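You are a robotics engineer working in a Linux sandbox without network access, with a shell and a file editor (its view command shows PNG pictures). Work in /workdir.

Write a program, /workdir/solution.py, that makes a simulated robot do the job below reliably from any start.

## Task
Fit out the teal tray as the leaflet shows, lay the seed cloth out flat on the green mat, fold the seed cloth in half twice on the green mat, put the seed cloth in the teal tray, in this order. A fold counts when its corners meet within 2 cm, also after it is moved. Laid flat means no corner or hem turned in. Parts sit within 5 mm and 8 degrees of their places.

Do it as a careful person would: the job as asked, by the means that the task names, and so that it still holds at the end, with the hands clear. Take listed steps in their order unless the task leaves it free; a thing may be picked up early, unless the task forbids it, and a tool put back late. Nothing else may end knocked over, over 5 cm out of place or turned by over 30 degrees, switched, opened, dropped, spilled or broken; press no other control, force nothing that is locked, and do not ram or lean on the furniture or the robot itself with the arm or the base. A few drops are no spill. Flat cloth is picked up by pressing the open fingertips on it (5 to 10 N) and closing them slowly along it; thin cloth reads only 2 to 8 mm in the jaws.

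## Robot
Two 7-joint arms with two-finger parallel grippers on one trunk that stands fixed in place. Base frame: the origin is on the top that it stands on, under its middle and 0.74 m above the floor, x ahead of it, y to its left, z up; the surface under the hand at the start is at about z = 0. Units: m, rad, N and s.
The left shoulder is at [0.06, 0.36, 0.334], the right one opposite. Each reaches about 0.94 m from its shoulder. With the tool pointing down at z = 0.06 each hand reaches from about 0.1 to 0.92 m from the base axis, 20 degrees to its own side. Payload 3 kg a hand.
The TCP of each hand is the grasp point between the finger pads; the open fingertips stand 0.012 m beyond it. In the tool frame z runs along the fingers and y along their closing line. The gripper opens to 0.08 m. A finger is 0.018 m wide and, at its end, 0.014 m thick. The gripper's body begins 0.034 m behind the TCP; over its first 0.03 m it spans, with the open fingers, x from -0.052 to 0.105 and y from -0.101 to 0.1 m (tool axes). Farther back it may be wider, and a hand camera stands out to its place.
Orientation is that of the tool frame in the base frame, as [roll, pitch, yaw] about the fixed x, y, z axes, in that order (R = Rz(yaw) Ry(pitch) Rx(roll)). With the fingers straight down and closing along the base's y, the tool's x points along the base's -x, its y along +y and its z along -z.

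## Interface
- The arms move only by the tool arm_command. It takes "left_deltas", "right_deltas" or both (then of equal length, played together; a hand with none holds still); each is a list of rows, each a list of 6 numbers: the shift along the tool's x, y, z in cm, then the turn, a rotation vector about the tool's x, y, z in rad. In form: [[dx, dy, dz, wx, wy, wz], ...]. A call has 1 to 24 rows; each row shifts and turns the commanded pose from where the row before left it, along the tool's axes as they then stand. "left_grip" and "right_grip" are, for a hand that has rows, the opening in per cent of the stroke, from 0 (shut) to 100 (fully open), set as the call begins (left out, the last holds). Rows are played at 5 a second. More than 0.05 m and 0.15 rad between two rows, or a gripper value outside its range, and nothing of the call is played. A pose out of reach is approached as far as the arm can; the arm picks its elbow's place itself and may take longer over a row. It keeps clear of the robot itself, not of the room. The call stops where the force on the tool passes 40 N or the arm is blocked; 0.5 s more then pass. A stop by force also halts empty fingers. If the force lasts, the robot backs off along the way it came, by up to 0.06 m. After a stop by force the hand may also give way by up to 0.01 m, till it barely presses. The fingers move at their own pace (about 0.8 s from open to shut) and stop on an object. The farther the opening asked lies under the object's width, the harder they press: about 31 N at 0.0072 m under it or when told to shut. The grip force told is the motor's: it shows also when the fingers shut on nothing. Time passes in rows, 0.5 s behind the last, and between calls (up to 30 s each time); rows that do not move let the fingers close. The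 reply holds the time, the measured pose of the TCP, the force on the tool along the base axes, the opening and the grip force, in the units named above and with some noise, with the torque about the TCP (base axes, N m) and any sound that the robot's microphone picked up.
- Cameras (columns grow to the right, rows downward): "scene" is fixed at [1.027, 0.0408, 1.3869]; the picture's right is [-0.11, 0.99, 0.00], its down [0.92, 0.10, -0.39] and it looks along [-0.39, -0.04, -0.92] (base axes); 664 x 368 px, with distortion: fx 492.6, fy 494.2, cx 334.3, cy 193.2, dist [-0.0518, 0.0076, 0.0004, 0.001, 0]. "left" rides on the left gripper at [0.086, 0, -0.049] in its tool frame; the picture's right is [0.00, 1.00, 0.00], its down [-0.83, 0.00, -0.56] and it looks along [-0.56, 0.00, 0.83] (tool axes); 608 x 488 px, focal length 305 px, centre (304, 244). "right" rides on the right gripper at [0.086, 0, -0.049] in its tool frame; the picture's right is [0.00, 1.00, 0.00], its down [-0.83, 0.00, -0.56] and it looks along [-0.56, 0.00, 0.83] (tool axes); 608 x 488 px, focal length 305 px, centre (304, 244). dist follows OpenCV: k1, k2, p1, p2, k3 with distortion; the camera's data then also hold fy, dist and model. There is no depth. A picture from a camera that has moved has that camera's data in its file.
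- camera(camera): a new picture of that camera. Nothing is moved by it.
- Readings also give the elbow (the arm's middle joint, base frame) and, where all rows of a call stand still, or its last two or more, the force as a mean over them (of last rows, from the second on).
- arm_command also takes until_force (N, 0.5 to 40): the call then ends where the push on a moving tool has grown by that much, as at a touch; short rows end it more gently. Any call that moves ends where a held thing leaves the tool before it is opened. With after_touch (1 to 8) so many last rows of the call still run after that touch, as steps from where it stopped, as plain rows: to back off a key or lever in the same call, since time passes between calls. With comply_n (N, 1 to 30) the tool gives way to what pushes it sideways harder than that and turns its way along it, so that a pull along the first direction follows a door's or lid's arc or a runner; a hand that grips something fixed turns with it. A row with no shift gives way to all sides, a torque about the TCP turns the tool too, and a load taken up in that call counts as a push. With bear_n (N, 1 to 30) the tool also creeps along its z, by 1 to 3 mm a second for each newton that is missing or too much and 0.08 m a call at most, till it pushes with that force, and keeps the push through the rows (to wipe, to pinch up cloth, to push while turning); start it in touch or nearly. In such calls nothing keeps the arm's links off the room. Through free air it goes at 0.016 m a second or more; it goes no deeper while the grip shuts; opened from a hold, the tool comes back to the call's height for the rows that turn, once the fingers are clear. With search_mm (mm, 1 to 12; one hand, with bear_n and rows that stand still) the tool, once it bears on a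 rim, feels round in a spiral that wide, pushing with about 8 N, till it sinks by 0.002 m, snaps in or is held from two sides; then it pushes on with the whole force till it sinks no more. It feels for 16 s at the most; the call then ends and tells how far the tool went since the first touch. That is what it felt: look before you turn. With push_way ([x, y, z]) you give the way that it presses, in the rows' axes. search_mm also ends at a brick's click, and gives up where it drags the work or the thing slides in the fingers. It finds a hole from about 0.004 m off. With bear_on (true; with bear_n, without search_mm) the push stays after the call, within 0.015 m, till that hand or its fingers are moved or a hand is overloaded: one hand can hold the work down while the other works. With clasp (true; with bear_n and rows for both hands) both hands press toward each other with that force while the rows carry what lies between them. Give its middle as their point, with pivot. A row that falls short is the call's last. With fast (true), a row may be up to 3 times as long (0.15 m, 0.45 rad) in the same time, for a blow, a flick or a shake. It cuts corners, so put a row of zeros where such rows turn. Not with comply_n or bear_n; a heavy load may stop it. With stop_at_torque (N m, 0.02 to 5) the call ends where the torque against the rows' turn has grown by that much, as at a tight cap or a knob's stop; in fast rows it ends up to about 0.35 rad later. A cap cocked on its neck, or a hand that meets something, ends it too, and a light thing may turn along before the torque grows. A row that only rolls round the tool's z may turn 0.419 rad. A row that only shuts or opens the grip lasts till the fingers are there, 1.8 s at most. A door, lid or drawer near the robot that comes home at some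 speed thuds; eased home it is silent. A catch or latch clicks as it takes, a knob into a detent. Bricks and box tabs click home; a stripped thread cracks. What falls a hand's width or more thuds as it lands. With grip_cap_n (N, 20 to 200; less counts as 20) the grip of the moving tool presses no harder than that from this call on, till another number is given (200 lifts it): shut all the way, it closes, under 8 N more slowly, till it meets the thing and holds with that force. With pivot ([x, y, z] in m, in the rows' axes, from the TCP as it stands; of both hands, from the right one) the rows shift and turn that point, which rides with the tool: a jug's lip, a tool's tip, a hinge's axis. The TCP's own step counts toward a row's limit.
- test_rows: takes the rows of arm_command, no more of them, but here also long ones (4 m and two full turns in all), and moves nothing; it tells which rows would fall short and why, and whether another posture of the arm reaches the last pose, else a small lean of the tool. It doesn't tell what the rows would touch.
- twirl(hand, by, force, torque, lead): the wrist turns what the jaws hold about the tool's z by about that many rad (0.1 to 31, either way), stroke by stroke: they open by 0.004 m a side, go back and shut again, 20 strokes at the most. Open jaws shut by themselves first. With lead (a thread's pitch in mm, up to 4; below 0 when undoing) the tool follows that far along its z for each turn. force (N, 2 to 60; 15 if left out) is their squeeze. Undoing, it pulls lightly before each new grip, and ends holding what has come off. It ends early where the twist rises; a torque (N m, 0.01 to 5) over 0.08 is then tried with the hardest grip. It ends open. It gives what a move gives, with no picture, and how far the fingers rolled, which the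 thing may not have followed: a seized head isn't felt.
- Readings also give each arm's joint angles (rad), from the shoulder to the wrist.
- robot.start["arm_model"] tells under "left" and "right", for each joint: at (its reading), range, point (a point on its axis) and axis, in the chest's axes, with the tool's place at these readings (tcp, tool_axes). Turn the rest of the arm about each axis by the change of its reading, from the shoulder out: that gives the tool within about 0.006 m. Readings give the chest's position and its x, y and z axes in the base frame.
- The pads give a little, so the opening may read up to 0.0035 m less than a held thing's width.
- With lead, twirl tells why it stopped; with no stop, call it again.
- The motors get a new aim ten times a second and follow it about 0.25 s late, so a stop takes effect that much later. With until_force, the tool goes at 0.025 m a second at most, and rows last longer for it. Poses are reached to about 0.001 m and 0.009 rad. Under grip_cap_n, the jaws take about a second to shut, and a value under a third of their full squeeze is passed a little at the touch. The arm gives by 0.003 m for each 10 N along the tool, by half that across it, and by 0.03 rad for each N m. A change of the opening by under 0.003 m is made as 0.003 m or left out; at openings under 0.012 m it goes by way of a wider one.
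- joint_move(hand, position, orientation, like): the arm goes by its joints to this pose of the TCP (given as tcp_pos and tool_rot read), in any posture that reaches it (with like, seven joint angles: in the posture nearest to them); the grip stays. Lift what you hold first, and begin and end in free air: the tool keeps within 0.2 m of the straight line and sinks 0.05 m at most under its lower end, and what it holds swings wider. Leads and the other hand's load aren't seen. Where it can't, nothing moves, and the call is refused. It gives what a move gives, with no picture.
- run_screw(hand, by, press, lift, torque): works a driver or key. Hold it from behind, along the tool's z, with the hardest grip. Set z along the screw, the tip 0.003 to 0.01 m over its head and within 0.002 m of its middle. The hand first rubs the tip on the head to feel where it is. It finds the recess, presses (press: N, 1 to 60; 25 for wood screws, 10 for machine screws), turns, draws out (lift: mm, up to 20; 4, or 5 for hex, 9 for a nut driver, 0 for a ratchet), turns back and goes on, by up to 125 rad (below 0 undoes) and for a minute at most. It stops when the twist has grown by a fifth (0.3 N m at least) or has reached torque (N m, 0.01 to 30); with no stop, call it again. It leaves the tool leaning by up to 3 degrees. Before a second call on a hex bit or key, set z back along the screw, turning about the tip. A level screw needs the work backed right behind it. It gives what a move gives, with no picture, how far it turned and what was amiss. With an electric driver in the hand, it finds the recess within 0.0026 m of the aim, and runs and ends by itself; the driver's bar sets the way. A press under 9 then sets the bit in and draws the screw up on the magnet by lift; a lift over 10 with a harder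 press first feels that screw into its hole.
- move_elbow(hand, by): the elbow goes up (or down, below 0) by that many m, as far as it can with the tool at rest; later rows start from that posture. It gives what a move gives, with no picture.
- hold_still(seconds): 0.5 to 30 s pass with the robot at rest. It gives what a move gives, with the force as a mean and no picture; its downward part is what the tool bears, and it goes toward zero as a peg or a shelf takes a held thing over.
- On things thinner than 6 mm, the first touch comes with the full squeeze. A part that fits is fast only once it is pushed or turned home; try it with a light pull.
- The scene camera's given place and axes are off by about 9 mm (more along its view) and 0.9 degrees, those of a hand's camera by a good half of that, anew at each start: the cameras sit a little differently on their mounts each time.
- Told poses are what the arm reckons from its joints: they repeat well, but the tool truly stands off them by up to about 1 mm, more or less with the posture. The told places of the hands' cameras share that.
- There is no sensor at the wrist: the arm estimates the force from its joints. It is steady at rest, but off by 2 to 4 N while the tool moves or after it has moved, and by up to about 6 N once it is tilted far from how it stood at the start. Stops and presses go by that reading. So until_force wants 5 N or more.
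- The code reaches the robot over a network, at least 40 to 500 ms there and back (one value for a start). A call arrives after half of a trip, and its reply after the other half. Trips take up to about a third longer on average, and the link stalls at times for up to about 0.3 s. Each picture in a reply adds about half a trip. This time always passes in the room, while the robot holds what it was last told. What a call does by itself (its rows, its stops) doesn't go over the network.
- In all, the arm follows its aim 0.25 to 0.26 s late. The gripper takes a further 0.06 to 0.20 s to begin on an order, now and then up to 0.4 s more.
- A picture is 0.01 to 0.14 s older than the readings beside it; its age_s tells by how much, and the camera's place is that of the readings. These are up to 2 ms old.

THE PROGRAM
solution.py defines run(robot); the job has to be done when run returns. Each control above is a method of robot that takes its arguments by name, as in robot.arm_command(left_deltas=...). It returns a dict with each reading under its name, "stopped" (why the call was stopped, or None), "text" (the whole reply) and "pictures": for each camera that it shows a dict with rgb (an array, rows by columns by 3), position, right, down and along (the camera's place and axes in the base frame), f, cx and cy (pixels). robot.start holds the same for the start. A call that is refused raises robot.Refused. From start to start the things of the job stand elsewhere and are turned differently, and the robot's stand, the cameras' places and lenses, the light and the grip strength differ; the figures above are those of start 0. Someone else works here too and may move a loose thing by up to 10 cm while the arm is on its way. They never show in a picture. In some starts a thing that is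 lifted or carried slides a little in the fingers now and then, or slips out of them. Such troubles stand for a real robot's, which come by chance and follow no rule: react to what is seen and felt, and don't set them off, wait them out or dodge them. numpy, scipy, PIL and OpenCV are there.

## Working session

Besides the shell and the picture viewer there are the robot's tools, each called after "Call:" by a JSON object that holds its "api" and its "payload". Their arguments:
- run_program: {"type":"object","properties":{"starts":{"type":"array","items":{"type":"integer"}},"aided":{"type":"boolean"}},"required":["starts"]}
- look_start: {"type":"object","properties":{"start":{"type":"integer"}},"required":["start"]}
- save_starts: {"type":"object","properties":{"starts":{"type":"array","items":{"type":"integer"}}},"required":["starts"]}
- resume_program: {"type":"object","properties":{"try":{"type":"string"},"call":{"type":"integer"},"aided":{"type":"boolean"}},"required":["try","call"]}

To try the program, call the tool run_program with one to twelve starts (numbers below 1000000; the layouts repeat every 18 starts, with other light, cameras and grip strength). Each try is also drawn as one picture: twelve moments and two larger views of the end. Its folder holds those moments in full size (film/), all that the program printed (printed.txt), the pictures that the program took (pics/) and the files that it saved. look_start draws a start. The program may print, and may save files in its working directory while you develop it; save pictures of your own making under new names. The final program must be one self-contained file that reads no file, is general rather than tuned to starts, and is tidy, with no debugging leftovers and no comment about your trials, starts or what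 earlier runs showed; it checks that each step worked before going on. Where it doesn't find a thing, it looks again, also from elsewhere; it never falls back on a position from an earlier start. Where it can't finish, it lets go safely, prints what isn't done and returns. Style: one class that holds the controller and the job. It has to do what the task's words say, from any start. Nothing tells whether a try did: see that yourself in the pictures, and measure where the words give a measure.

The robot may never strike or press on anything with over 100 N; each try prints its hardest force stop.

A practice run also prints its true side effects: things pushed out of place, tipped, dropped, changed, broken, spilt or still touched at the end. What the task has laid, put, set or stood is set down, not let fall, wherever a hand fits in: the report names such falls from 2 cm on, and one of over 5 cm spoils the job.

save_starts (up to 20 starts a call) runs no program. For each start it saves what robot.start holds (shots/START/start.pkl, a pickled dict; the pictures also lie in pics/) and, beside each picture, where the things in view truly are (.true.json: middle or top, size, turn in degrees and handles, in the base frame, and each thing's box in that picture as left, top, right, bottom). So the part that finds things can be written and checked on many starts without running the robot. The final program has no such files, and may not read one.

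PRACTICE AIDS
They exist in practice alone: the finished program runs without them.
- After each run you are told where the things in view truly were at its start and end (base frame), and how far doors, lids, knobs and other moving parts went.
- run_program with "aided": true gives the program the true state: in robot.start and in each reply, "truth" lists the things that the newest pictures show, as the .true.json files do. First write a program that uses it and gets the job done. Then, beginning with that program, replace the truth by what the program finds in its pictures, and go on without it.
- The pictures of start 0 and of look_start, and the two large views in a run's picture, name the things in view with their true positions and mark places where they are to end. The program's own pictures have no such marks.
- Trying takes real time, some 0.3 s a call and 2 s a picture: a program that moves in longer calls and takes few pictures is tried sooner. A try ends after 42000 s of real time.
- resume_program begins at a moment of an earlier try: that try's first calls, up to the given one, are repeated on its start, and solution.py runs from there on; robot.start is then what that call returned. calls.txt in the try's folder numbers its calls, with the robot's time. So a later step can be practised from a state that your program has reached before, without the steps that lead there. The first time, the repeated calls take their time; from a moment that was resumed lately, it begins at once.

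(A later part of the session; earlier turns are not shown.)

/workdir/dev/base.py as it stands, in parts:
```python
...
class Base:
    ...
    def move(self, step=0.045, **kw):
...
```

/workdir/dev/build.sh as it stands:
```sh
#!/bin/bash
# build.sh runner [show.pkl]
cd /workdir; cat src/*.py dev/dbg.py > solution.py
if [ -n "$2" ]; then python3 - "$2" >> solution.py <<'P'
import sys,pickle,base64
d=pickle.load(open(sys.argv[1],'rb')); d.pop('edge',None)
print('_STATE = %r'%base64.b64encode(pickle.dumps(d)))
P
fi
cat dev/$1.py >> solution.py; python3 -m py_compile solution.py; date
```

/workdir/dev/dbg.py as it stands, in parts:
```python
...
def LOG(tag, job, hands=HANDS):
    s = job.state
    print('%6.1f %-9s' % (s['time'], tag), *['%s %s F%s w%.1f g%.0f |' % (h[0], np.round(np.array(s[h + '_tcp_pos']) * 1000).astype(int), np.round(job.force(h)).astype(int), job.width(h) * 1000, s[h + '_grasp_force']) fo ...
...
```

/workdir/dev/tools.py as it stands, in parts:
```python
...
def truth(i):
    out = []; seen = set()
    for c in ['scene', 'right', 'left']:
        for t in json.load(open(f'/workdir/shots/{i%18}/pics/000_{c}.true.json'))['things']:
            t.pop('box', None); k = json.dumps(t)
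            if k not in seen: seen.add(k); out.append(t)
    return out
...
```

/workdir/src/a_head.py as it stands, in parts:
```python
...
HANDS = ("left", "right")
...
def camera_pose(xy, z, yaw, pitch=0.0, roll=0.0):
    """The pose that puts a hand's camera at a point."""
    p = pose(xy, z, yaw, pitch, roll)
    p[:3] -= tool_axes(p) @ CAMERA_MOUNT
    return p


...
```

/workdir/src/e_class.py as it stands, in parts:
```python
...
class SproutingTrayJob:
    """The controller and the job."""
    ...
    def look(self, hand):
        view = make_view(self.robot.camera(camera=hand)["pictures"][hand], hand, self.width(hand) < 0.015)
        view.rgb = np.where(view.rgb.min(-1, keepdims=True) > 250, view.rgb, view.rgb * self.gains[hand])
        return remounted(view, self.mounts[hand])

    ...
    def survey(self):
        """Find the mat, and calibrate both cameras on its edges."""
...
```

```bash
cd /workdir; python3 - <<'P'
import sys; sys.path.insert(0,'dev')
from tools import *
for t in truth(0): print(t)
for i in range(18):
    print(i, [( [round(c*1000) for c in t.get('centre',t.get('top',[0]))], [round(s*1000) for s in t.get('size',[])], t.get('yaw'), {k:v for k,v in t.items() if k not in('name','centre','size','yaw')}) for t in truth(i) if 'lath' in t['name'] or 'strip' in t['name'] or 'slat' in t['name']])
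P
cat runs/006_start0/solution.py | tail -40; cat runs/006_start0/printed.txt | head -50
```

```text
{'name': 'teal tray', 'centre': [0.513, 0.325, 0.016], 'size': [0.23, 0.244, 0.032], 'yaw': 94.0, 'tilt': 0, 'foot_top_z': [0.0, 0.032]}
{'name': 'bamboo lath', 'centre': [0.463, -0.451, 0.012], 'size': [0.024, 0.218, 0.012], 'yaw': 130.0, 'tilt': 4, 'foot_top_z': [0.0, 0.023]}
{'name': 'bamboo lath', 'centre': [0.539, -0.345, 0.022], 'size': [0.024, 0.218, 0.012], 'yaw': 89.0, 'tilt': 0, 'foot_top_z': [0.016, 0.028]}
{'name': 'bamboo lath', 'centre': [0.54, -0.291, 0.022], 'size': [0.024, 0.218, 0.012], 'yaw': 89.0, 'tilt': 0, 'foot_top_z': [0.016, 0.028]}
{'name': 'bamboo lath', 'centre': [0.484, -0.207, 0.01], 'size': [0.024, 0.218, 0.012], 'yaw': -92.0, 'tilt': 25, 'foot_top_z': [0.0, 0.021]}
{'name': 'seed cloth', 'centre': [0.461, -0.041, 0.025], 'corners': [[0.479, 0.026, 0.003], [0.372, -0.034, 0.001], [0.392, -0.09, 0.037], [0.562, -0.03, 0.008]], 'top_z': 0.076, 'own_corners': [[0.562, -0.03, 0.008], [0.491, -0.025, 0.001], [0.372, -0.034, 0.001], [0.482, -0.079, 0.03]], 'lies_open': 0.14}
{'name': 'green mat', 'top': [0.51, 0.005, 0.0], 'size': [0.38, 0.38], 'yaw': 90.0}
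{'name': 'teal tray', 'top': [0.519, 0.325, 0.016], 'size': [0.224, 0.224], 'yaw': 94.0}
{'name': 'parts board', 'centre': [0.51, -0.318, 0.014], 'size': [0.2, 0.3, 0.028], 'yaw': 89.0, 'tilt': 0, 'foot_top_z': [0.0, 0.028]}
{'name': 'leaflet', 'centre': [0.202, 0.034, 0.133], 'size': [0.42, 0.193, 0.265], 'yaw': 77.0, 'tilt': 0, 'foot_top_z': [0.0, 0.265]}
0 [([463, -451, 12], [24, 218, 12], 130.0, {'tilt': 4, 'foot_top_z': [0.0, 0.023]}), ([539, -345, 22], [24, 218, 12], 89.0, {'tilt': 0, 'foot_top_z': [0.016, 0.028]}), ([540, -291, 22], [24, 218, 12], 89.0, {'tilt': 0, 'foot_top_z': [0.016, 0.028]}), ([484, -207, 10], [24, 218, 12], -92.0, {'tilt': 25, 'foot_top_z': [0.0, 0.021]})]
1 [([475, -436, 6], [24, 218, 12], -90.0, {'tilt': 0, 'foot_top_z': [0.0, 0.012]}), ([560, -337, 22], [24, 218, 12], 90.0, {'tilt': 0, 'foot_top_z': [0.016, 0.028]}), ([560, -283, 22], [24, 218, 12], 90.0, {'tilt': 0, 'foot_top_z': [0.016, 0.028]}), ([457, -200, 10], [24, 218, 12], 90.0, {'tilt': 24, 'foot_top_z': [0.0, 0.021]})]
2 [([459, -391, 6], [24, 218, 12], -82.0, {'tilt': 0, 'foot_top_z': [0.0, 0.012]}), ([560, -287, 22], [24, 218, 12], 90.0, {'tilt': 0, 'foot_top_z': [0.016, 0.028]}), ([560, -233, 22], [24, 218, 12], 90.0, {'tilt': 0, 'foot_top_z': [0.016, 0.028]}), ([537, -169, 22], [24, 218, 12], -90.0, {'tilt': 0, 'foot_top_z': [0.016, 0.028]})]
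3 [([406, -376, 18], [24, 218, 12], 65.0, {'tilt': 4, 'foot_top_z': [0.003, 0.032]}), ([549, -340, 22], [24, 218, 12], 79.0, {'tilt': 0, 'foot_top_z': [0.016, 0.028]}), ([559, -287, 22], [24, 218, 12], 79.0, {'tilt': 0, 'foot_top_z': [0.016, 0.028]}), ([586, -208, 15], [24, 218, 12], -88.0, {'tilt': 5, 'foot_top_z': [0.0, 0.031]})]
4 [([356, -233, 6], [24, 218, 12], 4.0, {'tilt': 0, 'foot_top_z': [0.0, 0.012]}), ([560, -287, 22], [24, 218, 12], 90.0, {'tilt': 0, 'foot_top_z': [0.016, 0.028]}), ([560, -233, 22], [24, 218, 12], 90.0, {'tilt': 0, 'foot_top_z': [0.016, 0.028]}), ([577, -146, 12], [24, 218, 12], 175.0, {'tilt': 90, 'foot_top_z': [0.0, 0.024]})]
5 [([424, -535, 11], [24, 218, 12], 61.0, {'tilt': 5, 'foot_top_z': [0.0, 0.022]}), ([519, -441, 22], [24, 218, 12], 84.0, {'tilt': 0, 'foot_top_z': [0.016, 0.028]}), ([525, -387, 22], [24, 218, 12], 84.0, {'tilt': 0, 'foot_top_z': [0.016, 0.028]}), ([422, -312, 19], [24, 218, 12], -98.0, {'tilt': 4, 'foot_top_z': [0.005, 0.034]})]
6 [([520, -450, 11], [24, 218, 12], 40.0, {'tilt': 3, 'foot_top_z': [0.0, 0.023]}), ([563, -325, 22], [24, 218, 12], 94.0, {'tilt': 0, 'foot_top_z': [0.016, 0.028]}), ([559, -271, 22], [24, 218, 12], 94.0, {'tilt': 0, 'foot_top_z': [0.016, 0.028]}), ([582, -175, 11], [24, 218, 12], 85.0, {'tilt': 26, 'foot_top_z': [0.0, 0.021]})]
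7 [([456, -515, 18], [24, 218, 12], 108.0, {'tilt': 37, 'foot_top_z': [0.0, 0.035]}), ([548, -435, 22], [24, 218, 12], 89.0, {'tilt': 0, 'foot_top_z': [0.016, 0.028]}), ([549, -381, 22], [24, 218, 12], 89.0, {'tilt': 0, 'foot_top_z': [0.016, 0.028]}), ([512, -314, 22], [24, 218, 12], 94.0, {'tilt': 0, 'foot_top_z': [0.016, 0.028]})]
8 [([580, -466, 16], [24, 218, 12], 148.0, {'tilt': 5, 'foot_top_z': [0.0, 0.032]}), ([547, -345, 22], [24, 218, 12], 94.0, {'tilt': 0, 'foot_top_z': [0.016, 0.028]}), ([543, -291, 22], [24, 218, 12], 94.0, {'tilt': 0, 'foot_top_z': [0.016, 0.028]}), ([599, -211, 16], [24, 218, 12], 101.0, {'tilt': 40, 'foot_top_z': [0.0, 0.033]})]
9 [([581, -470, 11], [24, 218, 12], -138.0, {'tilt': 3, 'foot_top_z': [0.0, 0.022]}), ([539, -342, 22], [24, 218, 12], 90.0, {'tilt': 0, 'foot_top_z': [0.016, 0.028]}), ([539, -288, 22], [24, 218, 12], 90.0, {'tilt': 0, 'foot_top_z': [0.016, 0.028]}), ([509, -213, 16], [24, 218, 12], 76.0, {'tilt': 8, 'foot_top_z': [0.0, 0.032]})]
10 [([497, -380, 6], [24, 218, 12], -90.0, {'tilt': 0, 'foot_top_z': [0.0, 0.012]}), ([560, -287, 22], [24, 218, 12], 90.0, {'tilt': 0, 'foot_top_z': [0.016, 0.028]}), ([560, -233, 22], [24, 218, 12], 90.0, {'tilt': 0, 'foot_top_z': [0.016, 0.028]}), ([326, -303, 6], [24, 218, 12], -13.0, {'tilt': 0, 'foot_top_z': [0.0, 0.012]})]
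11 [([586, -407, 6], [24, 218, 12], -100.0, {'tilt': 0, 'foot_top_z': [0.0, 0.012]}), ([560, -287, 22], [24, 218, 12], 90.0, {'tilt': 0, 'foot_top_z': [0.016, 0.028]}), ([560, -233, 22], [24, 218, 12], 90.0, {'tilt': 0, 'foot_top_z': [0.016, 0.028]}), ([560, -179, 22], [24, 218, 12], 90.0, {'tilt': 0, 'foot_top_z': [0.016, 0.028]})]
12 [([569, -535, 15], [24, 218, 12], 63.0, {'tilt': 5, 'foot_top_z': [0.0, 0.03]}), ([556, -444, 22], [24, 218, 12], 91.0, {'tilt': 0, 'foot_top_z': [0.016, 0.028]}), ([555, -390, 22], [24, 218, 12], 91.0, {'tilt': 0, 'foot_top_z': [0.016, 0.028]}), ([612, -336, 22], [24, 218, 12], 86.0, {'tilt': 4, 'foot_top_z': [0.008, 0.035]})]
13 [([502, -472, 10], [24, 218, 12], -58.0, {'tilt': 3, 'foot_top_z': [0.0, 0.021]}), ([550, -338, 22], [24, 218, 12], 80.0, {'tilt': 0, 'foot_top_z': [0.016, 0.028]}), ([560, -284, 22], [24, 218, 12], 80.0, {'tilt': 0, 'foot_top_z': [0.016, 0.028]}), ([569, -231, 22], [24, 218, 12], 80.0, {'tilt': 0, 'foot_top_z': [0.016, 0.028]})]
14 [([511, -497, 11], [24, 218, 12], 165.0, {'tilt': 2, 'foot_top_z': [0.0, 0.021]}), ([546, -349, 22], [24, 218, 12], 88.0, {'tilt': 0, 'foot_top_z': [0.016, 0.028]}), ([548, -295, 22], [24, 218, 12], 88.0, {'tilt': 0, 'foot_top_z': [0.016, 0.028]}), ([549, -241, 22], [24, 218, 12], 88.0, {'tilt': 0, 'foot_top_z': [0.016, 0.028]})]
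15 [([503, -438, 14], [24, 218, 12], 105.0, {'tilt': 4, 'foot_top_z': [0.0, 0.029]}), ([534, -343, 22], [24, 218, 12], 88.0, {'tilt': 0, 'foot_top_z': [0.016, 0.028]}), ([536, -289, 22], [24, 218, 12], 88.0, {'tilt': 0, 'foot_top_z': [0.016, 0.028]}), ([587, -211, 13], [24, 218, 12], 111.0, {'tilt': 8, 'foot_top_z': [0.0, 0.026]})]
16 [([556, -466, 10], [24, 218, 12], 117.0, {'tilt': 4, 'foot_top_z': [0.0, 0.021]}), ([544, -342, 22], [24, 218, 12], 88.0, {'tilt': 0, 'foot_top_z': [0.016, 0.028]}), ([546, -288, 22], [24, 218, 12], 88.0, {'tilt': 0, 'foot_top_z': [0.016, 0.028]}), ([548, -234, 22], [24, 218, 12], 88.0, {'tilt': 0, 'foot_top_z': [0.016, 0.028]})]
17 [([461, -390, 12], [24, 218, 12], -86.0, {'tilt': 90, 'foot_top_z': [0.0, 0.024]}), ([539, -297, 22], [24, 218, 12], 95.0, {'tilt': 0, 'foot_top_z': [0.016, 0.028]}), ([535, -243, 22], [24, 218, 12], 95.0, {'tilt': 0, 'foot_top_z': [0.016, 0.028]}), ([529, -156, 6], [24, 218, 12], -85.0, {'tilt': 0, 'foot_top_z': [0.0, 0.012]})]
    def cloth(self, c='scene'):
        s = self.r.camera(camera=c)
        for t in s['truth'] if isinstance(s['truth'], list) else s['truth']['things']:
            if t['name'] == 'seed cloth':
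                print(c, 'cloth', {k: v for k, v in t.items() if k not in ('box', 'name', 'corners')})
                return np.array(t['own_corners'])
    def show(self, h):
        s = self.s
        print('  ', s['time'], h, s[h + '_tcp_pos'], 'F', s[h + '_force'], 'w', s[h + '_gripper_width'], s[h + '_grasp_force'], s['stopped'], 'rt %.1f' % (time.time() - T0))
    def still(self, h, n, grip=None, **kw):
        a = {}
        for k in ([h] if isinstance(h, str) else h):
            a[k + '_deltas'] = [[0.] * 6] * n
            if grip is not None: a[k + '_grip'] = grip
        self.s = self.r.arm_command(**a, **kw)
        return self.s
import time
T0 = time.time()
def run(robot):
    b = Base(robot)
    yc = [t for t in robot.start['truth'] if t['name']=='seed cloth'][0]['centre'][1]
    ty = [t for t in robot.start['truth'] if t['name']=='teal tray'][0]['centre'][1]
    yc = min((0.005,0.055,-0.095), key=lambda v: abs(v+0.322-ty))
    def cam(p, R): return np.array(p) - R @ [0.086, 0, -0.049], R
    def both(l, r):
        b.move(left=l, right=r); b.pic('left'); b.pic('right')
        print(b.pos('left')-l[0], b.pos('right')-r[0])
    both(cam([0.44,yc+0.25,0.38],down(0,-0.3)), cam([0.44,yc-0.25,0.38],down(0,-0.3)))
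    both(cam([0.51,yc+0.26,0.27],down(-1.57,-0.1)), cam([0.51,yc-0.26,0.27],down(1.57,-0.1)))
    both(cam([0.66,yc+0.2,0.32],down(-2.6,-0.1)), cam([0.66,yc-0.2,0.32],down(2.6,-0.1)))
    both(cam([0.51,yc+0.26,0.35],down(-1.57,-0.1)), cam([0.51,yc-0.26,0.35],down(1.57,-0.1)))
    both(cam([0.46,yc+0.33,0.25],down(0,-0.35)), cam([0.44,yc-0.12,0.33],down(0,-0.3,-0.45)))
    both(cam([0.40,yc+0.33,0.16],down(0,-0.35)), cam([0.44,yc-0.48,0.33],down(0,-0.3,0.25)))
    if abs(ty-0.325)<0.0006:
        b.move(left=([0.55,0.15,0.2],down(-np.pi/2)), right=([0.55,-0.15,0.2],down(np.pi/2)))
        for tilt in (0,0.1,0.2):
            s=robot.test_rows(left_deltas=b.rows('left',[0.55,0.03,0.2],down(-np.pi/2,tilt),12), right_deltas=b.rows('right',[0.55,-0.03,0.2],down(np.pi/2,tilt),12))
            print(s)
        b.move(left=([0.55,0.03,0.2],down(-np.pi/2)), right=([0.55,-0.03,0.2],down(np.pi/2)), step=0.01)
        print(b.s['text']); b.pic('left'); b.pic('scene')
[-0.00097845  0.0002     -0.00017377] [-0.00017845 -0.0005      0.00042623]
[ 0.00073575 -0.0004215   0.00044088] [ 3.57535389e-05  2.15047824e-05 -9.59122070e-04]
[ 0.00063252  0.00028989 -0.00025912] [-0.00016748  0.00011011  0.00014088]
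[-8.64246461e-04 -2.15047824e-05 -5.59122070e-04] [ 0.00013575  0.0001215  -0.00055912]
[0.00041594 0.         0.00051847] [ 0.00037998 -0.00018669  0.00056601]
[-0.00058406 -0.0003     -0.00028153] [ 0.00047139 -0.00052279  0.00097097]
{'stopped': None, 'text': 'every row is in reach', 'every row is in reach': '', 'truth': [{'name': 'teal tray', 'centre': [0.513, 0.325, 0.016], 'size': [0.23, 0.244, 0.032], 'yaw': 94.0, 'tilt': 0, 'foot_top_z': [0.0, 0.032]}, {'name': 'bamboo lath', 'centre': [0.463, -0.451, 0.012], 'size': [0.024, 0.218, 0.012], 'yaw': 130.0, 'tilt': 4, 'foot_top_z': [0.0, 0.023]}, {'name': 'bamboo lath', 'centre': [0.539, -0.345, 0.022], 'size': [0.024, 0.218, 0.012], 'yaw': 89.0, 'tilt': 0, 'foot_top_z': [0.016, 0.028]}, {'name': 'bamboo lath', 'centre': [0.54, -0.291, 0.022], 'size': [0.024, 0.218, 0.012], 'yaw': 89.0, 'tilt': 0, 'foot_top_z': [0.016, 0.028]}, {'name': 'bamboo lath', 'centre': [0.484, -0.207, 0.01], 'size': [0.024, 0.218, 0.012], 'yaw': -92.0, 'tilt': 25, 'foot_top_z': [0.0, 0.021]}, {'name': 'white seed label', 'centre': [0.371, -0.285, 0.049], 'size': [0.056, 0.002, 0.082], 'yaw': 89.0, 'tilt': 2, 'foot_top_z': [0.008, 0.09]}, {'name': 'seed cloth', 'centre': [0.461, -0.041, 0.025], 'corners': [[0.479, 0.026, 0.003], [0.372, -0.034, 0.001], [0.392, -0.09, 0.037], [0.562, -0.03, 0.008]], 'top_z': 0.076, 'own_corners': [[0.562, -0.03, 0.008], [0.491, -0.025, 0.001], [0.372, -0.034, 0.001], [0.482, -0.079, 0.03]], 'lies_open': 0.14}, {'name': 'green mat', 'top': [0.51, 0.005, 0.0], 'size': [0.38, 0.38], 'yaw': 90.0}, {'name': 'teal tray', 'top': [0.519, 0.325, 0.016], 'size': [0.224, 0.224], 'yaw': 94.0}, {'name': 'parts board', 'centre': [0.51, -0.318, 0.014], 'size': [0.2, 0.3, 0.028], 'yaw': 89.0, 'tilt': 0, 'foot_top_z': [0.0, 0.028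]}, {'name': 'leaflet', 'centre': [0.202, 0.034, 0.133], 'size': [0.42, 0.193, 0.265], 'yaw': 77.0, 'tilt': 0, 'foot_top_z': [0.0, 0.265]}], 'pictures': {}}
{'stopped': None, 'text': 'every row is in reach', 'every row is in reach': '', 'truth': [{'name': 'teal tray', 'centre': [0.513, 0.325, 0.016], 'size': [0.23, 0.244, 0.032], 'yaw': 94.0, 'tilt': 0, 'foot_top_z': [0.0, 0.032]}, {'name': 'bamboo lath', 'centre': [0.463, -0.451, 0.012], 'size': [0.024, 0.218, 0.012], 'yaw': 130.0, 'tilt': 4, 'foot_top_z': [0.0, 0.023]}, {'name': 'bamboo lath', 'centre': [0.539, -0.345, 0.022], 'size': [0.024, 0.218, 0.012], 'yaw': 89.0, 'tilt': 0, 'foot_top_z': [0.016, 0.028]}, {'name': 'bamboo lath', 'centre': [0.54, -0.291, 0.022], 'size': [0.024, 0.218, 0.012], 'yaw': 89.0, 'tilt': 0, 'foot_top_z': [0.016, 0.028]}, {'name': 'bamboo lath', 'centre': [0.484, -0.207, 0.01], 'size': [0.024, 0.218, 0.012], 'yaw': -92.0, 'tilt': 25, 'foot_top_z': [0.0, 0.021]}, {'name': 'white seed label', 'centre': [0.371, -0.285, 0.049], 'size': [0.056, 0.002, 0.082], 'yaw': 89.0, 'tilt': 2, 'foot_top_z': [0.008, 0.09]}, {'name': 'seed cloth', 'centre': [0.461, -0.041, 0.025], 'corners': [[0.479, 0.026, 0.003], [0.372, -0.034, 0.001], [0.392, -0.09, 0.037], [0.562, -0.03, 0.008]], 'top_z': 0.076, 'own_corners': [[0.562, -0.03, 0.008], [0.491, -0.025, 0.001], [0.372, -0.034, 0.001], [0.482, -0.079, 0.03]], 'lies_open': 0.14}, {'name': 'green mat', 'top': [0.51, 0.005, 0.0], 'size': [0.38, 0.38], 'yaw': 90.0}, {'name': 'teal tray', 'top': [0.519, 0.325, 0.016], 'size': [0.224, 0.224], 'yaw': 94.0}, {'name': 'parts board', 'centre': [0.51, -0.318, 0.014], 'size': [0.2, 0.3, 0.028], 'yaw': 89.0, 'tilt': 0, 'foot_top_z': [0.0, 0.028]}, {'name': 'leaflet', 'centre': [0.202, 0.034, 0.133], 'size': [0.42, 0.193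, 0.265], 'yaw': 77.0, 'tilt': 0, 'foot_top_z': [0.0, 0.265]}], 'pictures': {}}
{'stopped': None, 'text': 'every row is in reach', 'every row is in reach': '', 'truth': [{'name': 'teal tray', 'centre': [0.513, 0.325, 0.016], 'size': [0.23, 0.244, 0.032], 'yaw': 94.0, 'tilt': 0, 'foot_top_z': [0.0, 0.032]}, {'name': 'bamboo lath', 'centre': [0.463, -0.451, 0.012], 'size': [0.024, 0.218, 0.012], 'yaw': 130.0, 'tilt': 4, 'foot_top_z': [0.0, 0.023]}, {'name': 'bamboo lath', 'centre': [0.539, -0.345, 0.022], 'size': [0.024, 0.218, 0.012], 'yaw': 89.0, 'tilt': 0, 'foot_top_z': [0.016, 0.028]}, {'name': 'bamboo lath', 'centre': [0.54, -0.291, 0.022], 'size': [0.024, 0.218, 0.012], 'yaw': 89.0, 'tilt': 0, 'foot_top_z': [0.016, 0.028]}, {'name': 'bamboo lath', 'centre': [0.484, -0.207, 0.01], 'size': [0.024, 0.218, 0.012], 'yaw': -92.0, 'tilt': 25, 'foot_top_z': [0.0, 0.021]}, {'name': 'white seed label', 'centre': [0.371, -0.285, 0.049], 'size': [0.056, 0.002, 0.082], 'yaw': 89.0, 'tilt': 2, 'foot_top_z': [0.008, 0.09]}, {'name': 'seed cloth', 'centre': [0.461, -0.041, 0.025], 'corners': [[0.479, 0.026, 0.003], [0.372, -0.034, 0.001], [0.392, -0.09, 0.037], [0.562, -0.03, 0.008]], 'top_z': 0.076, 'own_corners': [[0.562, -0.03, 0.008], [0.491, -0.025, 0.001], [0.372, -0.034, 0.001], [0.482, -0.079, 0.03]], 'lies_open': 0.14}, {'name': 'green mat', 'top': [0.51, 0.005, 0.0], 'size': [0.38, 0.38], 'yaw': 90.0}, {'name': 'teal tray', 'top': [0.519, 0.325, 0.016], 'size': [0.224, 0.224], 'yaw': 94.0}, {'name': 'parts board', 'centre': [0.51, -0.318, 0.014], 'size': [0.2, 0.3, 0.028], 'yaw': 89.0, 'tilt': 0, 'foot_top_z': [0.0, 0.028]}, {'name': 'leaflet', 'centre': [0.202, 0.034, 0.133], 'size': [0.42, 0.193, 0.265], 'yaw': 77.0, 'tilt': 0, 'foot_top_z': [0.0, 0.265]}], 'pictures': {}}
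stopped stopped in row 11 (left hand): the arm was blocked (arm near the other arm); the commanded pose is now the measured one
time: 22.3
left_tcp_pos: [0.5493, 0.0569, 0.1996]
left_tool_rot: [3.138, -0.002, 1.572]
left_force: [-0.2, 0.2, -0.1]
left_torque: [-0.01, -0.07, -0.06]
left_gripper_width: 0.0799
left_grasp_force: 0.1
left_joint angles: [-0.305, 0.391, 0.895, 2.094, -0.417, 0.838, -0.73]
left_elbow: [0.2401, 0.349, 0.607]
right_tcp_pos: [0.55, -0.0577, 0.1996]
right_tool_rot: [3.142, 0.002, -1.569]
right_force: [0.1, 0.7, -0.7]
right_torque: [-0.29, 0.11, 0.19]
right_gripper_width: 0.0799
right_grasp_force: 0.0
right_joint angles: [0.103, 0.278, 0.463, 2.105, -0.171, 0.794, -0.902]
right_elbow: [0.2131, -0.3068, 0.6178]
left joints allow a turn about the tool's z of: [3.316, -1.222]
right joints allow a turn about the tool's z of: [2.793, -3.316]
chest position: [-0.0001, 0.0, 0.3341]
chest axes: [[1.0, 0.0, 0.0], [0.0, 1.0, 0.0], [0.0, 0.0, 1.0]]
stops so far: 1
stopped in row 11 (left hand): the arm was blocked (arm near the other arm); the commanded pose is now the measured one
```

View /workdir/start0/pics/000_scene.png

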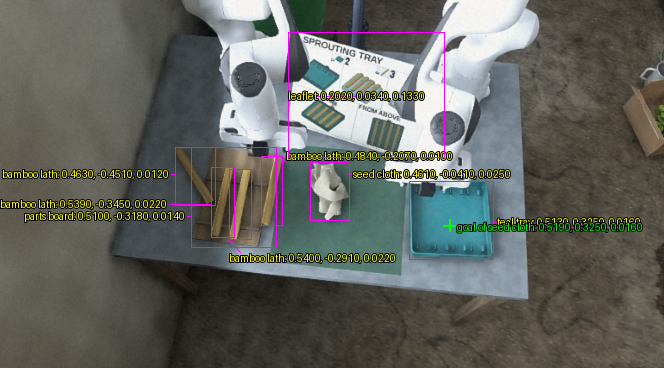

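```bash
cd /workdir; cat > dev/y1.py <<'P'

def run(robot):
    job = SproutingTrayJob(robot)
    job.survey()
    m = job.mat[:2]
    C = lambda x, y, z, yaw, pitch, roll=0: camera_pose((x, m[1] + y), z, np.radians(yaw), pitch, roll)
    out = []; truth = {}
    def note():
        for t in job._truth or []:
            t = {k: v for k, v in t.items() if k != 'box'}
            truth[repr(t)] = t
    for l, r in ((C(0.68, 0.32, 0.27, -175, -0.1), C(0.68, -0.36, 0.30, 165, -0.1)),
                 (C(0.53, 0.48, 0.27, -90, -0.1), C(0.50, -0.50, 0.33, 90, -0.15)),
                 (C(0.43, 0.32, 0.28, 0, -0.25), C(0.38, -0.42, 0.33, 30, -0.2)),
                 (C(0.37, 0.32, 0.17, 0, -0.25), C(0.42, -0.2, 0.33, -45, -0.2)),
                 (C(0.42, 0.42, 0.15, -90, 0), C(0.29, -0.30, 0.2, 0, 0.0))):
        job.move({'left': l, 'right': r})
        for h in HANDS:
            v = job.look(h); note(); v.rgb = np.clip(v.rgb + 0.5, 0, 255).astype(np.uint8); out.append(v)
    LOG('end', job)
    pickle.dump(dict(views=out, truth=list(truth.values()), mat=job.mat, gains=job.gains, mounts=job.mounts), open('views.pkl', 'wb'))
P
dev/build.sh y1
```

```text
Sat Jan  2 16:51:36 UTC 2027
```

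Call:
{"api": "run_program", "payload": {"starts": [0,1,3,4,5,6,7,8,9,10,12,17], "aided": true}}

```text
start 0: the program ran to its end; ended at 23 s after 24 calls; force stops 0; side effects: none; picture: runs/029_start0/film.png
truly, at the start (base frame, m): teal tray middle [0.513, 0.325, 0.016], turned 94.0 degrees; bamboo lath middle [0.463, -0.451, 0.012], turned 130.0 degrees; bamboo lath middle [0.539, -0.345, 0.022], turned 89.0 degrees; bamboo lath middle [0.54, -0.291, 0.022], turned 89.0 degrees; bamboo lath middle [0.484, -0.207, 0.01], turned -92.0 degrees; seed cloth middle [0.461, -0.041, 0.025], its own corners [[0.562, -0.03, 0.008], [0.491, -0.025, 0.001], [0.372, -0.034, 0.001], [0.482, -0.079, 0.03]], 14% lying open; green mat top [0.51, 0.005, 0.0], turned 90.0 degrees; teal tray top [0.519, 0.325, 0.016], turned 94.0 degrees; parts board middle [0.51, -0.318, 0.014], turned 89.0 degrees; leaflet middle [0.202, 0.034, 0.133], turned 77.0 degrees
truly, at the end (base frame, m): teal tray middle [0.513, 0.325, 0.016], turned 94.0 degrees; bamboo lath middle [0.463, -0.451, 0.012], turned 130.0 degrees; bamboo lath middle [0.539, -0.345, 0.022], turned 89.0 degrees; bamboo lath middle [0.54, -0.291, 0.022], turned 89.0 degrees; bamboo lath middle [0.484, -0.207, 0.01], turned -92.0 degrees; white seed label middle [0.371, -0.285, 0.049], turned 89.0 degrees; seed cloth middle [0.461, -0.041, 0.025], its own corners [[0.562, -0.03, 0.008], [0.491, -0.025, 0.001], [0.372, -0.034, 0.001], [0.482, -0.079, 0.03]], 14% lying open; green mat top [0.51, 0.005, 0.0], turned 90.0 degrees; teal tray top [0.519, 0.325, 0.016], turned 94.0 degrees; parts board middle [0.51, -0.318, 0.014], turned 89.0 degrees; leaflet middle [0.202, 0.034, 0.133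], turned 77.0 degrees

start 1: the program ran to its end; ended at 32 s after 24 calls; force stops 0; side effects: none; picture: runs/029_start1/film.png
truly, at the start (base frame, m): teal tray middle [0.537, 0.33, 0.016], turned 84.0 degrees; bamboo lath middle [0.475, -0.436, 0.006], turned -90.0 degrees; bamboo lath middle [0.56, -0.337, 0.022], turned 90.0 degrees; bamboo lath middle [0.56, -0.283, 0.022], turned 90.0 degrees; bamboo lath middle [0.457, -0.2, 0.01], turned 90.0 degrees; white seed label middle [0.391, -0.28, 0.049], turned 90.0 degrees; seed cloth middle [0.449, -0.056, 0.022], its own corners [[0.538, -0.081, 0.011], [0.474, -0.035, 0.001], [0.375, -0.03, 0.001], [0.477, -0.103, 0.001]], 15% lying open; green mat top [0.51, 0.005, 0.0], turned 90.0 degrees; teal tray top [0.544, 0.33, 0.016], turned 84.0 degrees; parts board middle [0.53, -0.31, 0.014], turned 90.0 degrees
truly, at the end (base frame, m): teal tray middle [0.537, 0.33, 0.016], turned 84.0 degrees; bamboo lath middle [0.475, -0.436, 0.006], turned -90.0 degrees; bamboo lath middle [0.56, -0.337, 0.022], turned 90.0 degrees; bamboo lath middle [0.56, -0.283, 0.022], turned 90.0 degrees; bamboo lath middle [0.457, -0.2, 0.01], turned 90.0 degrees; white seed label middle [0.391, -0.28, 0.049], turned 90.0 degrees; seed cloth middle [0.449, -0.056, 0.022], its own corners [[0.538, -0.081, 0.011], [0.474, -0.035, 0.001], [0.375, -0.03, 0.001], [0.477, -0.103, 0.001]], 15% lying open; green mat top [0.51, 0.005, 0.0], turned 90.0 degrees; teal tray top [0.544, 0.33, 0.016], turned 84.0 degrees; parts board middle [0.53, -0.31, 0.014], turned 90.0 degrees; leaflet middle [0.187, -0.035, 0.133], turned 99.0 degrees

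start 3: the program ran to its end; ended at 24 s after 24 calls; force stops 0; side effects: none; picture: runs/029_start3/film.png
truly, at the start (base frame, m): teal tray middle [0.552, 0.326, 0.016], turned 78.0 degrees; bamboo lath middle [0.406, -0.376, 0.018], turned 65.0 degrees; bamboo lath middle [0.549, -0.34, 0.022], turned 79.0 degrees; bamboo lath middle [0.559, -0.287, 0.022], turned 79.0 degrees; bamboo lath middle [0.586, -0.208, 0.015], turned -88.0 degrees; white seed label middle [0.393, -0.252, 0.049], turned 79.0 degrees; seed cloth middle [0.453, -0.013, 0.026], its own corners [[0.55, 0.013, 0.021], [0.487, 0.009, 0.001], [0.355, -0.012, 0.001], [0.481, -0.047, 0.016]], 15% lying open; green mat top [0.51, 0.005, 0.0], turned 90.0 degrees; teal tray top [0.559, 0.324, 0.016], turned 78.0 degrees; parts board middle [0.524, -0.308, 0.014], turned 79.0 degrees
truly, at the end (base frame, m): teal tray middle [0.552, 0.326, 0.016], turned 78.0 degrees; bamboo lath middle [0.406, -0.376, 0.018], turned 65.0 degrees; bamboo lath middle [0.549, -0.34, 0.022], turned 79.0 degrees; bamboo lath middle [0.559, -0.287, 0.022], turned 79.0 degrees; bamboo lath middle [0.586, -0.208, 0.015], turned -88.0 degrees; white seed label middle [0.393, -0.252, 0.049], turned 79.0 degrees; seed cloth middle [0.453, -0.013, 0.026], its own corners [[0.55, 0.013, 0.021], [0.487, 0.009, 0.001], [0.355, -0.012, 0.001], [0.481, -0.047, 0.016]], 15% lying open; green mat top [0.51, 0.005, 0.0], turned 90.0 degrees; teal tray top [0.559, 0.324, 0.016], turned 78.0 degrees; parts board middle [0.524, -0.308, 0.014], turned 79.0 degrees; leaflet middle [0.197, 0.028, 0.133], turned 91.0 degrees

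start 4: the program ran to its end; ended at 36 s after 24 calls; force stops 0; side effects: none; picture: runs/029_start4/film.png
truly, at the start (base frame, m): teal tray middle [0.522, 0.372, 0.016], turned 94.0 degrees; bamboo lath middle [0.356, -0.233, 0.006], turned 4.0 degrees; bamboo lath middle [0.56, -0.287, 0.022], turned 90.0 degrees; bamboo lath middle [0.56, -0.233, 0.022], turned 90.0 degrees; bamboo lath middle [0.577, -0.146, 0.012], turned 175.0 degrees; white seed label middle [0.391, -0.23, 0.049], turned 90.0 degrees; seed cloth middle [0.447, 0.104, 0.026], its own corners [[0.55, 0.122, 0.013], [0.466, 0.117, 0.001], [0.357, 0.12, 0.001], [0.464, 0.063, 0.04]], 15% lying open; green mat top [0.51, 0.055, 0.0], turned 90.0 degrees; teal tray top [0.528, 0.372, 0.016], turned 94.0 degrees; parts board middle [0.53, -0.26, 0.014], turned 90.0 degrees
truly, at the end (base frame, m): teal tray middle [0.522, 0.372, 0.016], turned 94.0 degrees; bamboo lath middle [0.356, -0.233, 0.006], turned 4.0 degrees; bamboo lath middle [0.56, -0.287, 0.022], turned 90.0 degrees; bamboo lath middle [0.56, -0.233, 0.022], turned 90.0 degrees; bamboo lath middle [0.577, -0.146, 0.012], turned 175.0 degrees; white seed label middle [0.391, -0.23, 0.049], turned 90.0 degrees; seed cloth middle [0.447, 0.104, 0.026], its own corners [[0.55, 0.122, 0.013], [0.466, 0.117, 0.001], [0.357, 0.12, 0.001], [0.464, 0.063, 0.04]], 15% lying open; green mat top [0.51, 0.055, 0.0], turned 90.0 degrees; teal tray top [0.528, 0.372, 0.016], turned 94.0 degrees; parts board middle [0.53, -0.26, 0.014], turned 90.0 degrees; leaflet middle [0.176, 0.078, 0.133], turned 85.0 degrees

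start 5: the program ran to its end; ended at 23 s after 24 calls; force stops 0; side effects: none; picture: runs/029_start5/film.png
truly, at the start (base frame, m): teal tray middle [0.509, 0.225, 0.016], turned 83.0 degrees; bamboo lath middle [0.424, -0.535, 0.011], turned 61.0 degrees; bamboo lath middle [0.519, -0.441, 0.022], turned 84.0 degrees; bamboo lath middle [0.525, -0.387, 0.022], turned 84.0 degrees; bamboo lath middle [0.422, -0.312, 0.019], turned -98.0 degrees; white seed label middle [0.357, -0.366, 0.049], turned 84.0 degrees; seed cloth middle [0.474, -0.092, 0.021], its own corners [[0.575, -0.084, 0.012], [0.502, -0.07, 0.001], [0.387, -0.08, 0.001], [0.489, -0.13, 0.001]], 17% lying open; green mat top [0.51, -0.095, 0.0], turned 90.0 degrees; teal tray top [0.515, 0.224, 0.016], turned 83.0 degrees; parts board middle [0.492, -0.411, 0.014], turned 84.0 degrees
truly, at the end (base frame, m): teal tray middle [0.509, 0.225, 0.016], turned 83.0 degrees; bamboo lath middle [0.424, -0.535, 0.011], turned 61.0 degrees; bamboo lath middle [0.519, -0.441, 0.022], turned 84.0 degrees; bamboo lath middle [0.525, -0.387, 0.022], turned 84.0 degrees; bamboo lath middle [0.422, -0.312, 0.019], turned -98.0 degrees; white seed label middle [0.357, -0.366, 0.049], turned 84.0 degrees; seed cloth middle [0.474, -0.092, 0.021], its own corners [[0.575, -0.084, 0.012], [0.502, -0.07, 0.001], [0.387, -0.08, 0.001], [0.489, -0.13, 0.001]], 17% lying open; green mat top [0.51, -0.095, 0.0], turned 90.0 degrees; teal tray top [0.515, 0.224, 0.016], turned 83.0 degrees; parts board middle [0.492, -0.411, 0.014], turned 84.0 degrees; leaflet middle [0.183, -0.076, 0.133], turned 94.0 degrees

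start 6: the program ran to its end; ended at 23 s after 24 calls; force stops 0; side effects: none; picture: runs/029_start6/film.png
truly, at the start (base frame, m): teal tray middle [0.542, 0.334, 0.016], turned 89.0 degrees; bamboo lath middle [0.52, -0.45, 0.011], turned 40.0 degrees; bamboo lath middle [0.563, -0.325, 0.022], turned 94.0 degrees; bamboo lath middle [0.559, -0.271, 0.022], turned 94.0 degrees; bamboo lath middle [0.582, -0.175, 0.011], turned 85.0 degrees; white seed label middle [0.391, -0.279, 0.049], turned 94.0 degrees; seed cloth middle [0.52, 0.046, 0.025], its own corners [[0.619, 0.007, 0.027], [0.556, 0.053, 0.001], [0.426, 0.064, 0.001], [0.55, 0.011, 0.037]], 15% lying open; teal tray top [0.549, 0.334, 0.016], turned 89.0 degrees; parts board middle [0.531, -0.3, 0.014], turned 94.0 degrees
truly, at the end (base frame, m): teal tray middle [0.542, 0.334, 0.016], turned 89.0 degrees; bamboo lath middle [0.52, -0.45, 0.011], turned 40.0 degrees; bamboo lath middle [0.563, -0.325, 0.022], turned 94.0 degrees; bamboo lath middle [0.559, -0.271, 0.022], turned 94.0 degrees; bamboo lath middle [0.582, -0.175, 0.011], turned 85.0 degrees; white seed label middle [0.391, -0.279, 0.049], turned 94.0 degrees; seed cloth middle [0.52, 0.046, 0.025], its own corners [[0.619, 0.007, 0.027], [0.556, 0.053, 0.001], [0.426, 0.064, 0.001], [0.55, 0.011, 0.037]], 15% lying open; teal tray top [0.549, 0.334, 0.016], turned 89.0 degrees; parts board middle [0.531, -0.3, 0.014], turned 94.0 degrees; leaflet middle [0.166, -0.018, 0.133], turned 88.0 degrees

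start 7: the program ran to its end; ended at 25 s after 24 calls; force stops 0; side effects: none; picture: runs/029_start7/film.png
truly, at the start (base frame, m): teal tray middle [0.508, 0.233, 0.016], turned 88.0 degrees; bamboo lath middle [0.456, -0.515, 0.018], turned 108.0 degrees; bamboo lath middle [0.548, -0.435, 0.022], turned 89.0 degrees; bamboo lath middle [0.549, -0.381, 0.022], turned 89.0 degrees; bamboo lath middle [0.512, -0.314, 0.022], turned 94.0 degrees; white seed label middle [0.381, -0.374, 0.049], turned 89.0 degrees; seed cloth middle [0.515, -0.073, 0.024], its own corners [[0.618, -0.055, 0.026], [0.548, -0.05, 0.001], [0.447, -0.044, 0.001], [0.551, -0.106, 0.001]], 15% lying open; green mat top [0.51, -0.095, 0.0], turned 90.0 degrees; teal tray top [0.515, 0.232, 0.016], turned 88.0 degrees; parts board middle [0.519, -0.408, 0.014], turned 89.0 degrees; leaflet middle [0.195, -0.077, 0.133], turned 90.0 degrees
truly, at the end (base frame, m): teal tray middle [0.508, 0.233, 0.016], turned 88.0 degrees; bamboo lath middle [0.456, -0.515, 0.018], turned 108.0 degrees; bamboo lath middle [0.548, -0.435, 0.022], turned 89.0 degrees; bamboo lath middle [0.549, -0.381, 0.022], turned 89.0 degrees; bamboo lath middle [0.512, -0.314, 0.022], turned 94.0 degrees; white seed label middle [0.381, -0.374, 0.049], turned 89.0 degrees; seed cloth middle [0.515, -0.073, 0.024], its own corners [[0.618, -0.055, 0.026], [0.548, -0.05, 0.001], [0.447, -0.044, 0.001], [0.551, -0.106, 0.001]], 15% lying open; teal tray top [0.515, 0.232, 0.016], turned 88.0 degrees; parts board middle [0.519, -0.408, 0.014], turned 89.0 degrees; leaflet middle [0.195, -0.077, 0.133], turned 90.0 degrees; bamboo post middle [0.368, 0.18, -0.287], turned 90.0 degrees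; bamboo post middle [0.298, 0.18, -0.287], turned 90.0 degrees

start 8: the program ran to its end; ended at 26 s after 24 calls; force stops 0; side effects: none; picture: runs/029_start8/film.png
truly, at the start (base frame, m): teal tray middle [0.53, 0.331, 0.016], turned 84.0 degrees; bamboo lath middle [0.58, -0.466, 0.016], turned 148.0 degrees; bamboo lath middle [0.547, -0.345, 0.022], turned 94.0 degrees; bamboo lath middle [0.543, -0.291, 0.022], turned 94.0 degrees; bamboo lath middle [0.599, -0.211, 0.016], turned 101.0 degrees; white seed label middle [0.374, -0.3, 0.049], turned 94.0 degrees; seed cloth middle [0.433, 0.049, 0.026], its own corners [[0.541, 0.042, 0.011], [0.457, 0.052, 0.002], [0.346, 0.091, 0.001], [0.447, 0.005, 0.024]], 15% lying open; green mat top [0.51, 0.005, 0.0], turned 90.0 degrees; teal tray top [0.537, 0.33, 0.016], turned 84.0 degrees; parts board middle [0.515, -0.32, 0.014], turned 94.0 degrees; leaflet middle [0.196, -0.021, 0.133], turned 81.0 degrees
truly, at the end (base frame, m): teal tray middle [0.53, 0.331, 0.016], turned 84.0 degrees; bamboo lath middle [0.58, -0.466, 0.016], turned 148.0 degrees; bamboo lath middle [0.547, -0.345, 0.022], turned 94.0 degrees; bamboo lath middle [0.543, -0.291, 0.022], turned 94.0 degrees; bamboo lath middle [0.597, -0.205, 0.011], turned 95.0 degrees; white seed label middle [0.374, -0.3, 0.049], turned 94.0 degrees; seed cloth middle [0.433, 0.049, 0.026], its own corners [[0.541, 0.042, 0.011], [0.457, 0.052, 0.002], [0.346, 0.091, 0.001], [0.447, 0.005, 0.024]], 15% lying open; green mat top [0.51, 0.005, 0.0], turned 90.0 degrees; teal tray top [0.537, 0.33, 0.016], turned 84.0 degrees; parts board middle [0.515, -0.32, 0.014], turned 94.0 degrees; leaflet middle [0.196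, -0.021, 0.133], turned 81.0 degrees

start 9: the program ran to its end; ended at 23 s after 24 calls; force stops 0; side effects: none; picture: runs/029_start9/film.png
truly, at the start (base frame, m): teal tray middle [0.514, 0.329, 0.016], turned 95.0 degrees; bamboo lath middle [0.581, -0.47, 0.011], turned -138.0 degrees; bamboo lath middle [0.539, -0.342, 0.022], turned 90.0 degrees; bamboo lath middle [0.539, -0.288, 0.022], turned 90.0 degrees; bamboo lath middle [0.509, -0.213, 0.016], turned 76.0 degrees; white seed label middle [0.37, -0.286, 0.049], turned 90.0 degrees; seed cloth middle [0.452, -0.017, 0.021], its own corners [[0.558, -0.043, 0.018], [0.473, -0.025, 0.001], [0.359, -0.014, 0.001], [0.484, -0.042, 0.034]], 17% lying open; green mat top [0.51, 0.005, 0.0], turned 90.0 degrees; teal tray top [0.521, 0.33, 0.016], turned 95.0 degrees; parts board middle [0.509, -0.315, 0.014], turned 90.0 degrees; leaflet middle [0.163, -0.013, 0.133], turned 91.0 degrees
truly, at the end (base frame, m): teal tray middle [0.514, 0.329, 0.016], turned 95.0 degrees; bamboo lath middle [0.581, -0.47, 0.011], turned -138.0 degrees; bamboo lath middle [0.539, -0.342, 0.022], turned 90.0 degrees; bamboo lath middle [0.539, -0.288, 0.022], turned 90.0 degrees; bamboo lath middle [0.509, -0.213, 0.016], turned 76.0 degrees; white seed label middle [0.37, -0.286, 0.049], turned 90.0 degrees; seed cloth middle [0.452, -0.017, 0.021], its own corners [[0.558, -0.043, 0.018], [0.473, -0.025, 0.001], [0.359, -0.014, 0.001], [0.484, -0.042, 0.034]], 17% lying open; green mat top [0.51, 0.005, 0.0], turned 90.0 degrees; teal tray top [0.521, 0.33, 0.016], turned 95.0 degrees; parts board middle [0.509, -0.315, 0.014], turned 90.0 degrees; leaflet middle [0.163, -0.013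, 0.133], turned 91.0 degrees

start 10: the program ran to its end; ended at 30 s after 24 calls; force stops 0; side effects: none; picture: runs/029_start10/film.png
truly, at the start (base frame, m): teal tray middle [0.533, 0.38, 0.016], turned 90.0 degrees; bamboo lath middle [0.497, -0.38, 0.006], turned -90.0 degrees; bamboo lath middle [0.56, -0.287, 0.022], turned 90.0 degrees; bamboo lath middle [0.56, -0.233, 0.022], turned 90.0 degrees; bamboo lath middle [0.326, -0.303, 0.006], turned -13.0 degrees; white seed label middle [0.391, -0.23, 0.049], turned 90.0 degrees; seed cloth middle [0.478, 0.079, 0.027], its own corners [[0.579, 0.058, 0.011], [0.503, 0.089, 0.001], [0.398, 0.093, 0.001], [0.481, 0.034, 0.029]], 14% lying open; teal tray top [0.54, 0.38, 0.016], turned 90.0 degrees; parts board middle [0.53, -0.26, 0.014], turned 90.0 degrees
truly, at the end (base frame, m): teal tray middle [0.533, 0.38, 0.016], turned 90.0 degrees; bamboo lath middle [0.497, -0.38, 0.006], turned -90.0 degrees; bamboo lath middle [0.56, -0.287, 0.022], turned 90.0 degrees; bamboo lath middle [0.56, -0.233, 0.022], turned 90.0 degrees; bamboo lath middle [0.326, -0.303, 0.006], turned -13.0 degrees; white seed label middle [0.391, -0.23, 0.049], turned 90.0 degrees; seed cloth middle [0.478, 0.079, 0.027], its own corners [[0.579, 0.058, 0.011], [0.503, 0.089, 0.001], [0.398, 0.093, 0.001], [0.481, 0.034, 0.029]], 14% lying open; teal tray top [0.54, 0.38, 0.016], turned 90.0 degrees; parts board middle [0.53, -0.26, 0.014], turned 90.0 degrees; leaflet middle [0.183, 0.067, 0.133], turned 87.0 degrees

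start 12: the program ran to its end; ended at 23 s after 24 calls; force stops 0; side effects: none; picture: runs/029_start12/film.png
truly, at the start (base frame, m): teal tray middle [0.536, 0.227, 0.016], turned 79.0 degrees; bamboo lath middle [0.569, -0.535, 0.015], turned 63.0 degrees; bamboo lath middle [0.556, -0.444, 0.022], turned 91.0 degrees; bamboo lath middle [0.555, -0.39, 0.022], turned 91.0 degrees; bamboo lath middle [0.612, -0.336, 0.022], turned 86.0 degrees; white seed label middle [0.386, -0.39, 0.049], turned 91.0 degrees; seed cloth middle [0.513, -0.054, 0.021], its own corners [[0.611, -0.07, 0.013], [0.545, -0.035, 0.001], [0.427, -0.02, 0.001], [0.536, -0.104, 0.001]], 15% lying open; green mat top [0.51, -0.095, 0.0], turned 90.0 degrees; teal tray top [0.542, 0.225, 0.016], turned 79.0 degrees; parts board middle [0.526, -0.417, 0.014], turned 91.0 degrees; leaflet middle [0.208, -0.085, 0.133], turned 83.0 degrees
truly, at the end (base frame, m): teal tray middle [0.536, 0.227, 0.016], turned 79.0 degrees; bamboo lath middle [0.569, -0.535, 0.015], turned 63.0 degrees; bamboo lath middle [0.556, -0.444, 0.022], turned 91.0 degrees; bamboo lath middle [0.555, -0.39, 0.022], turned 91.0 degrees; bamboo lath middle [0.612, -0.336, 0.022], turned 86.0 degrees; white seed label middle [0.386, -0.39, 0.049], turned 91.0 degrees; seed cloth middle [0.513, -0.054, 0.021], its own corners [[0.611, -0.07, 0.013], [0.545, -0.035, 0.001], [0.427, -0.02, 0.001], [0.536, -0.104, 0.001]], 15% lying open; green mat top [0.51, -0.095, 0.0], turned 90.0 degrees; teal tray top [0.542, 0.225, 0.016], turned 79.0 degrees; parts board middle [0.526, -0.417, 0.014], turned 91.0 degrees; leaflet middle [0.208, -0.085, 0.133], turned 83.0 degrees

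start 17: the program ran to its end; ended at 25 s after 24 calls; force stops 0; side effects: none; picture: runs/029_start17/film.png
truly, at the start (base frame, m): teal tray middle [0.522, 0.37, 0.016], turned 86.0 degrees; bamboo lath middle [0.461, -0.39, 0.012], turned -86.0 degrees; bamboo lath middle [0.539, -0.297, 0.022], turned 95.0 degrees; bamboo lath middle [0.535, -0.243, 0.022], turned 95.0 degrees; bamboo lath middle [0.529, -0.156, 0.006], turned -85.0 degrees; white seed label middle [0.366, -0.255, 0.049], turned 95.0 degrees; seed cloth middle [0.513, 0.03, 0.025], its own corners [[0.621, 0.017, 0.031], [0.548, 0.04, 0.001], [0.424, 0.037, 0.001], [0.541, 0.002, 0.033]], 15% lying open; green mat top [0.51, 0.055, 0.0], turned 90.0 degrees; teal tray top [0.529, 0.37, 0.016], turned 86.0 degrees; parts board middle [0.507, -0.273, 0.014], turned 95.0 degrees; leaflet middle [0.189, 0.063, 0.133], turned 84.0 degrees
truly, at the end (base frame, m): teal tray middle [0.522, 0.37, 0.016], turned 86.0 degrees; bamboo lath middle [0.461, -0.39, 0.012], turned -86.0 degrees; bamboo lath middle [0.539, -0.297, 0.022], turned 95.0 degrees; bamboo lath middle [0.535, -0.243, 0.022], turned 95.0 degrees; bamboo lath middle [0.529, -0.156, 0.006], turned -85.0 degrees; white seed label middle [0.366, -0.255, 0.049], turned 95.0 degrees; seed cloth middle [0.513, 0.03, 0.025], its own corners [[0.621, 0.017, 0.031], [0.548, 0.04, 0.001], [0.424, 0.037, 0.001], [0.541, 0.002, 0.033]], 15% lying open; green mat top [0.51, 0.055, 0.0], turned 90.0 degrees; teal tray top [0.529, 0.37, 0.016], turned 86.0 degrees; parts board middle [0.507, -0.273, 0.014], turned 95.0 degrees; leaflet middle [0.189, 0.063, 0.133], turned 84.0 degrees
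```

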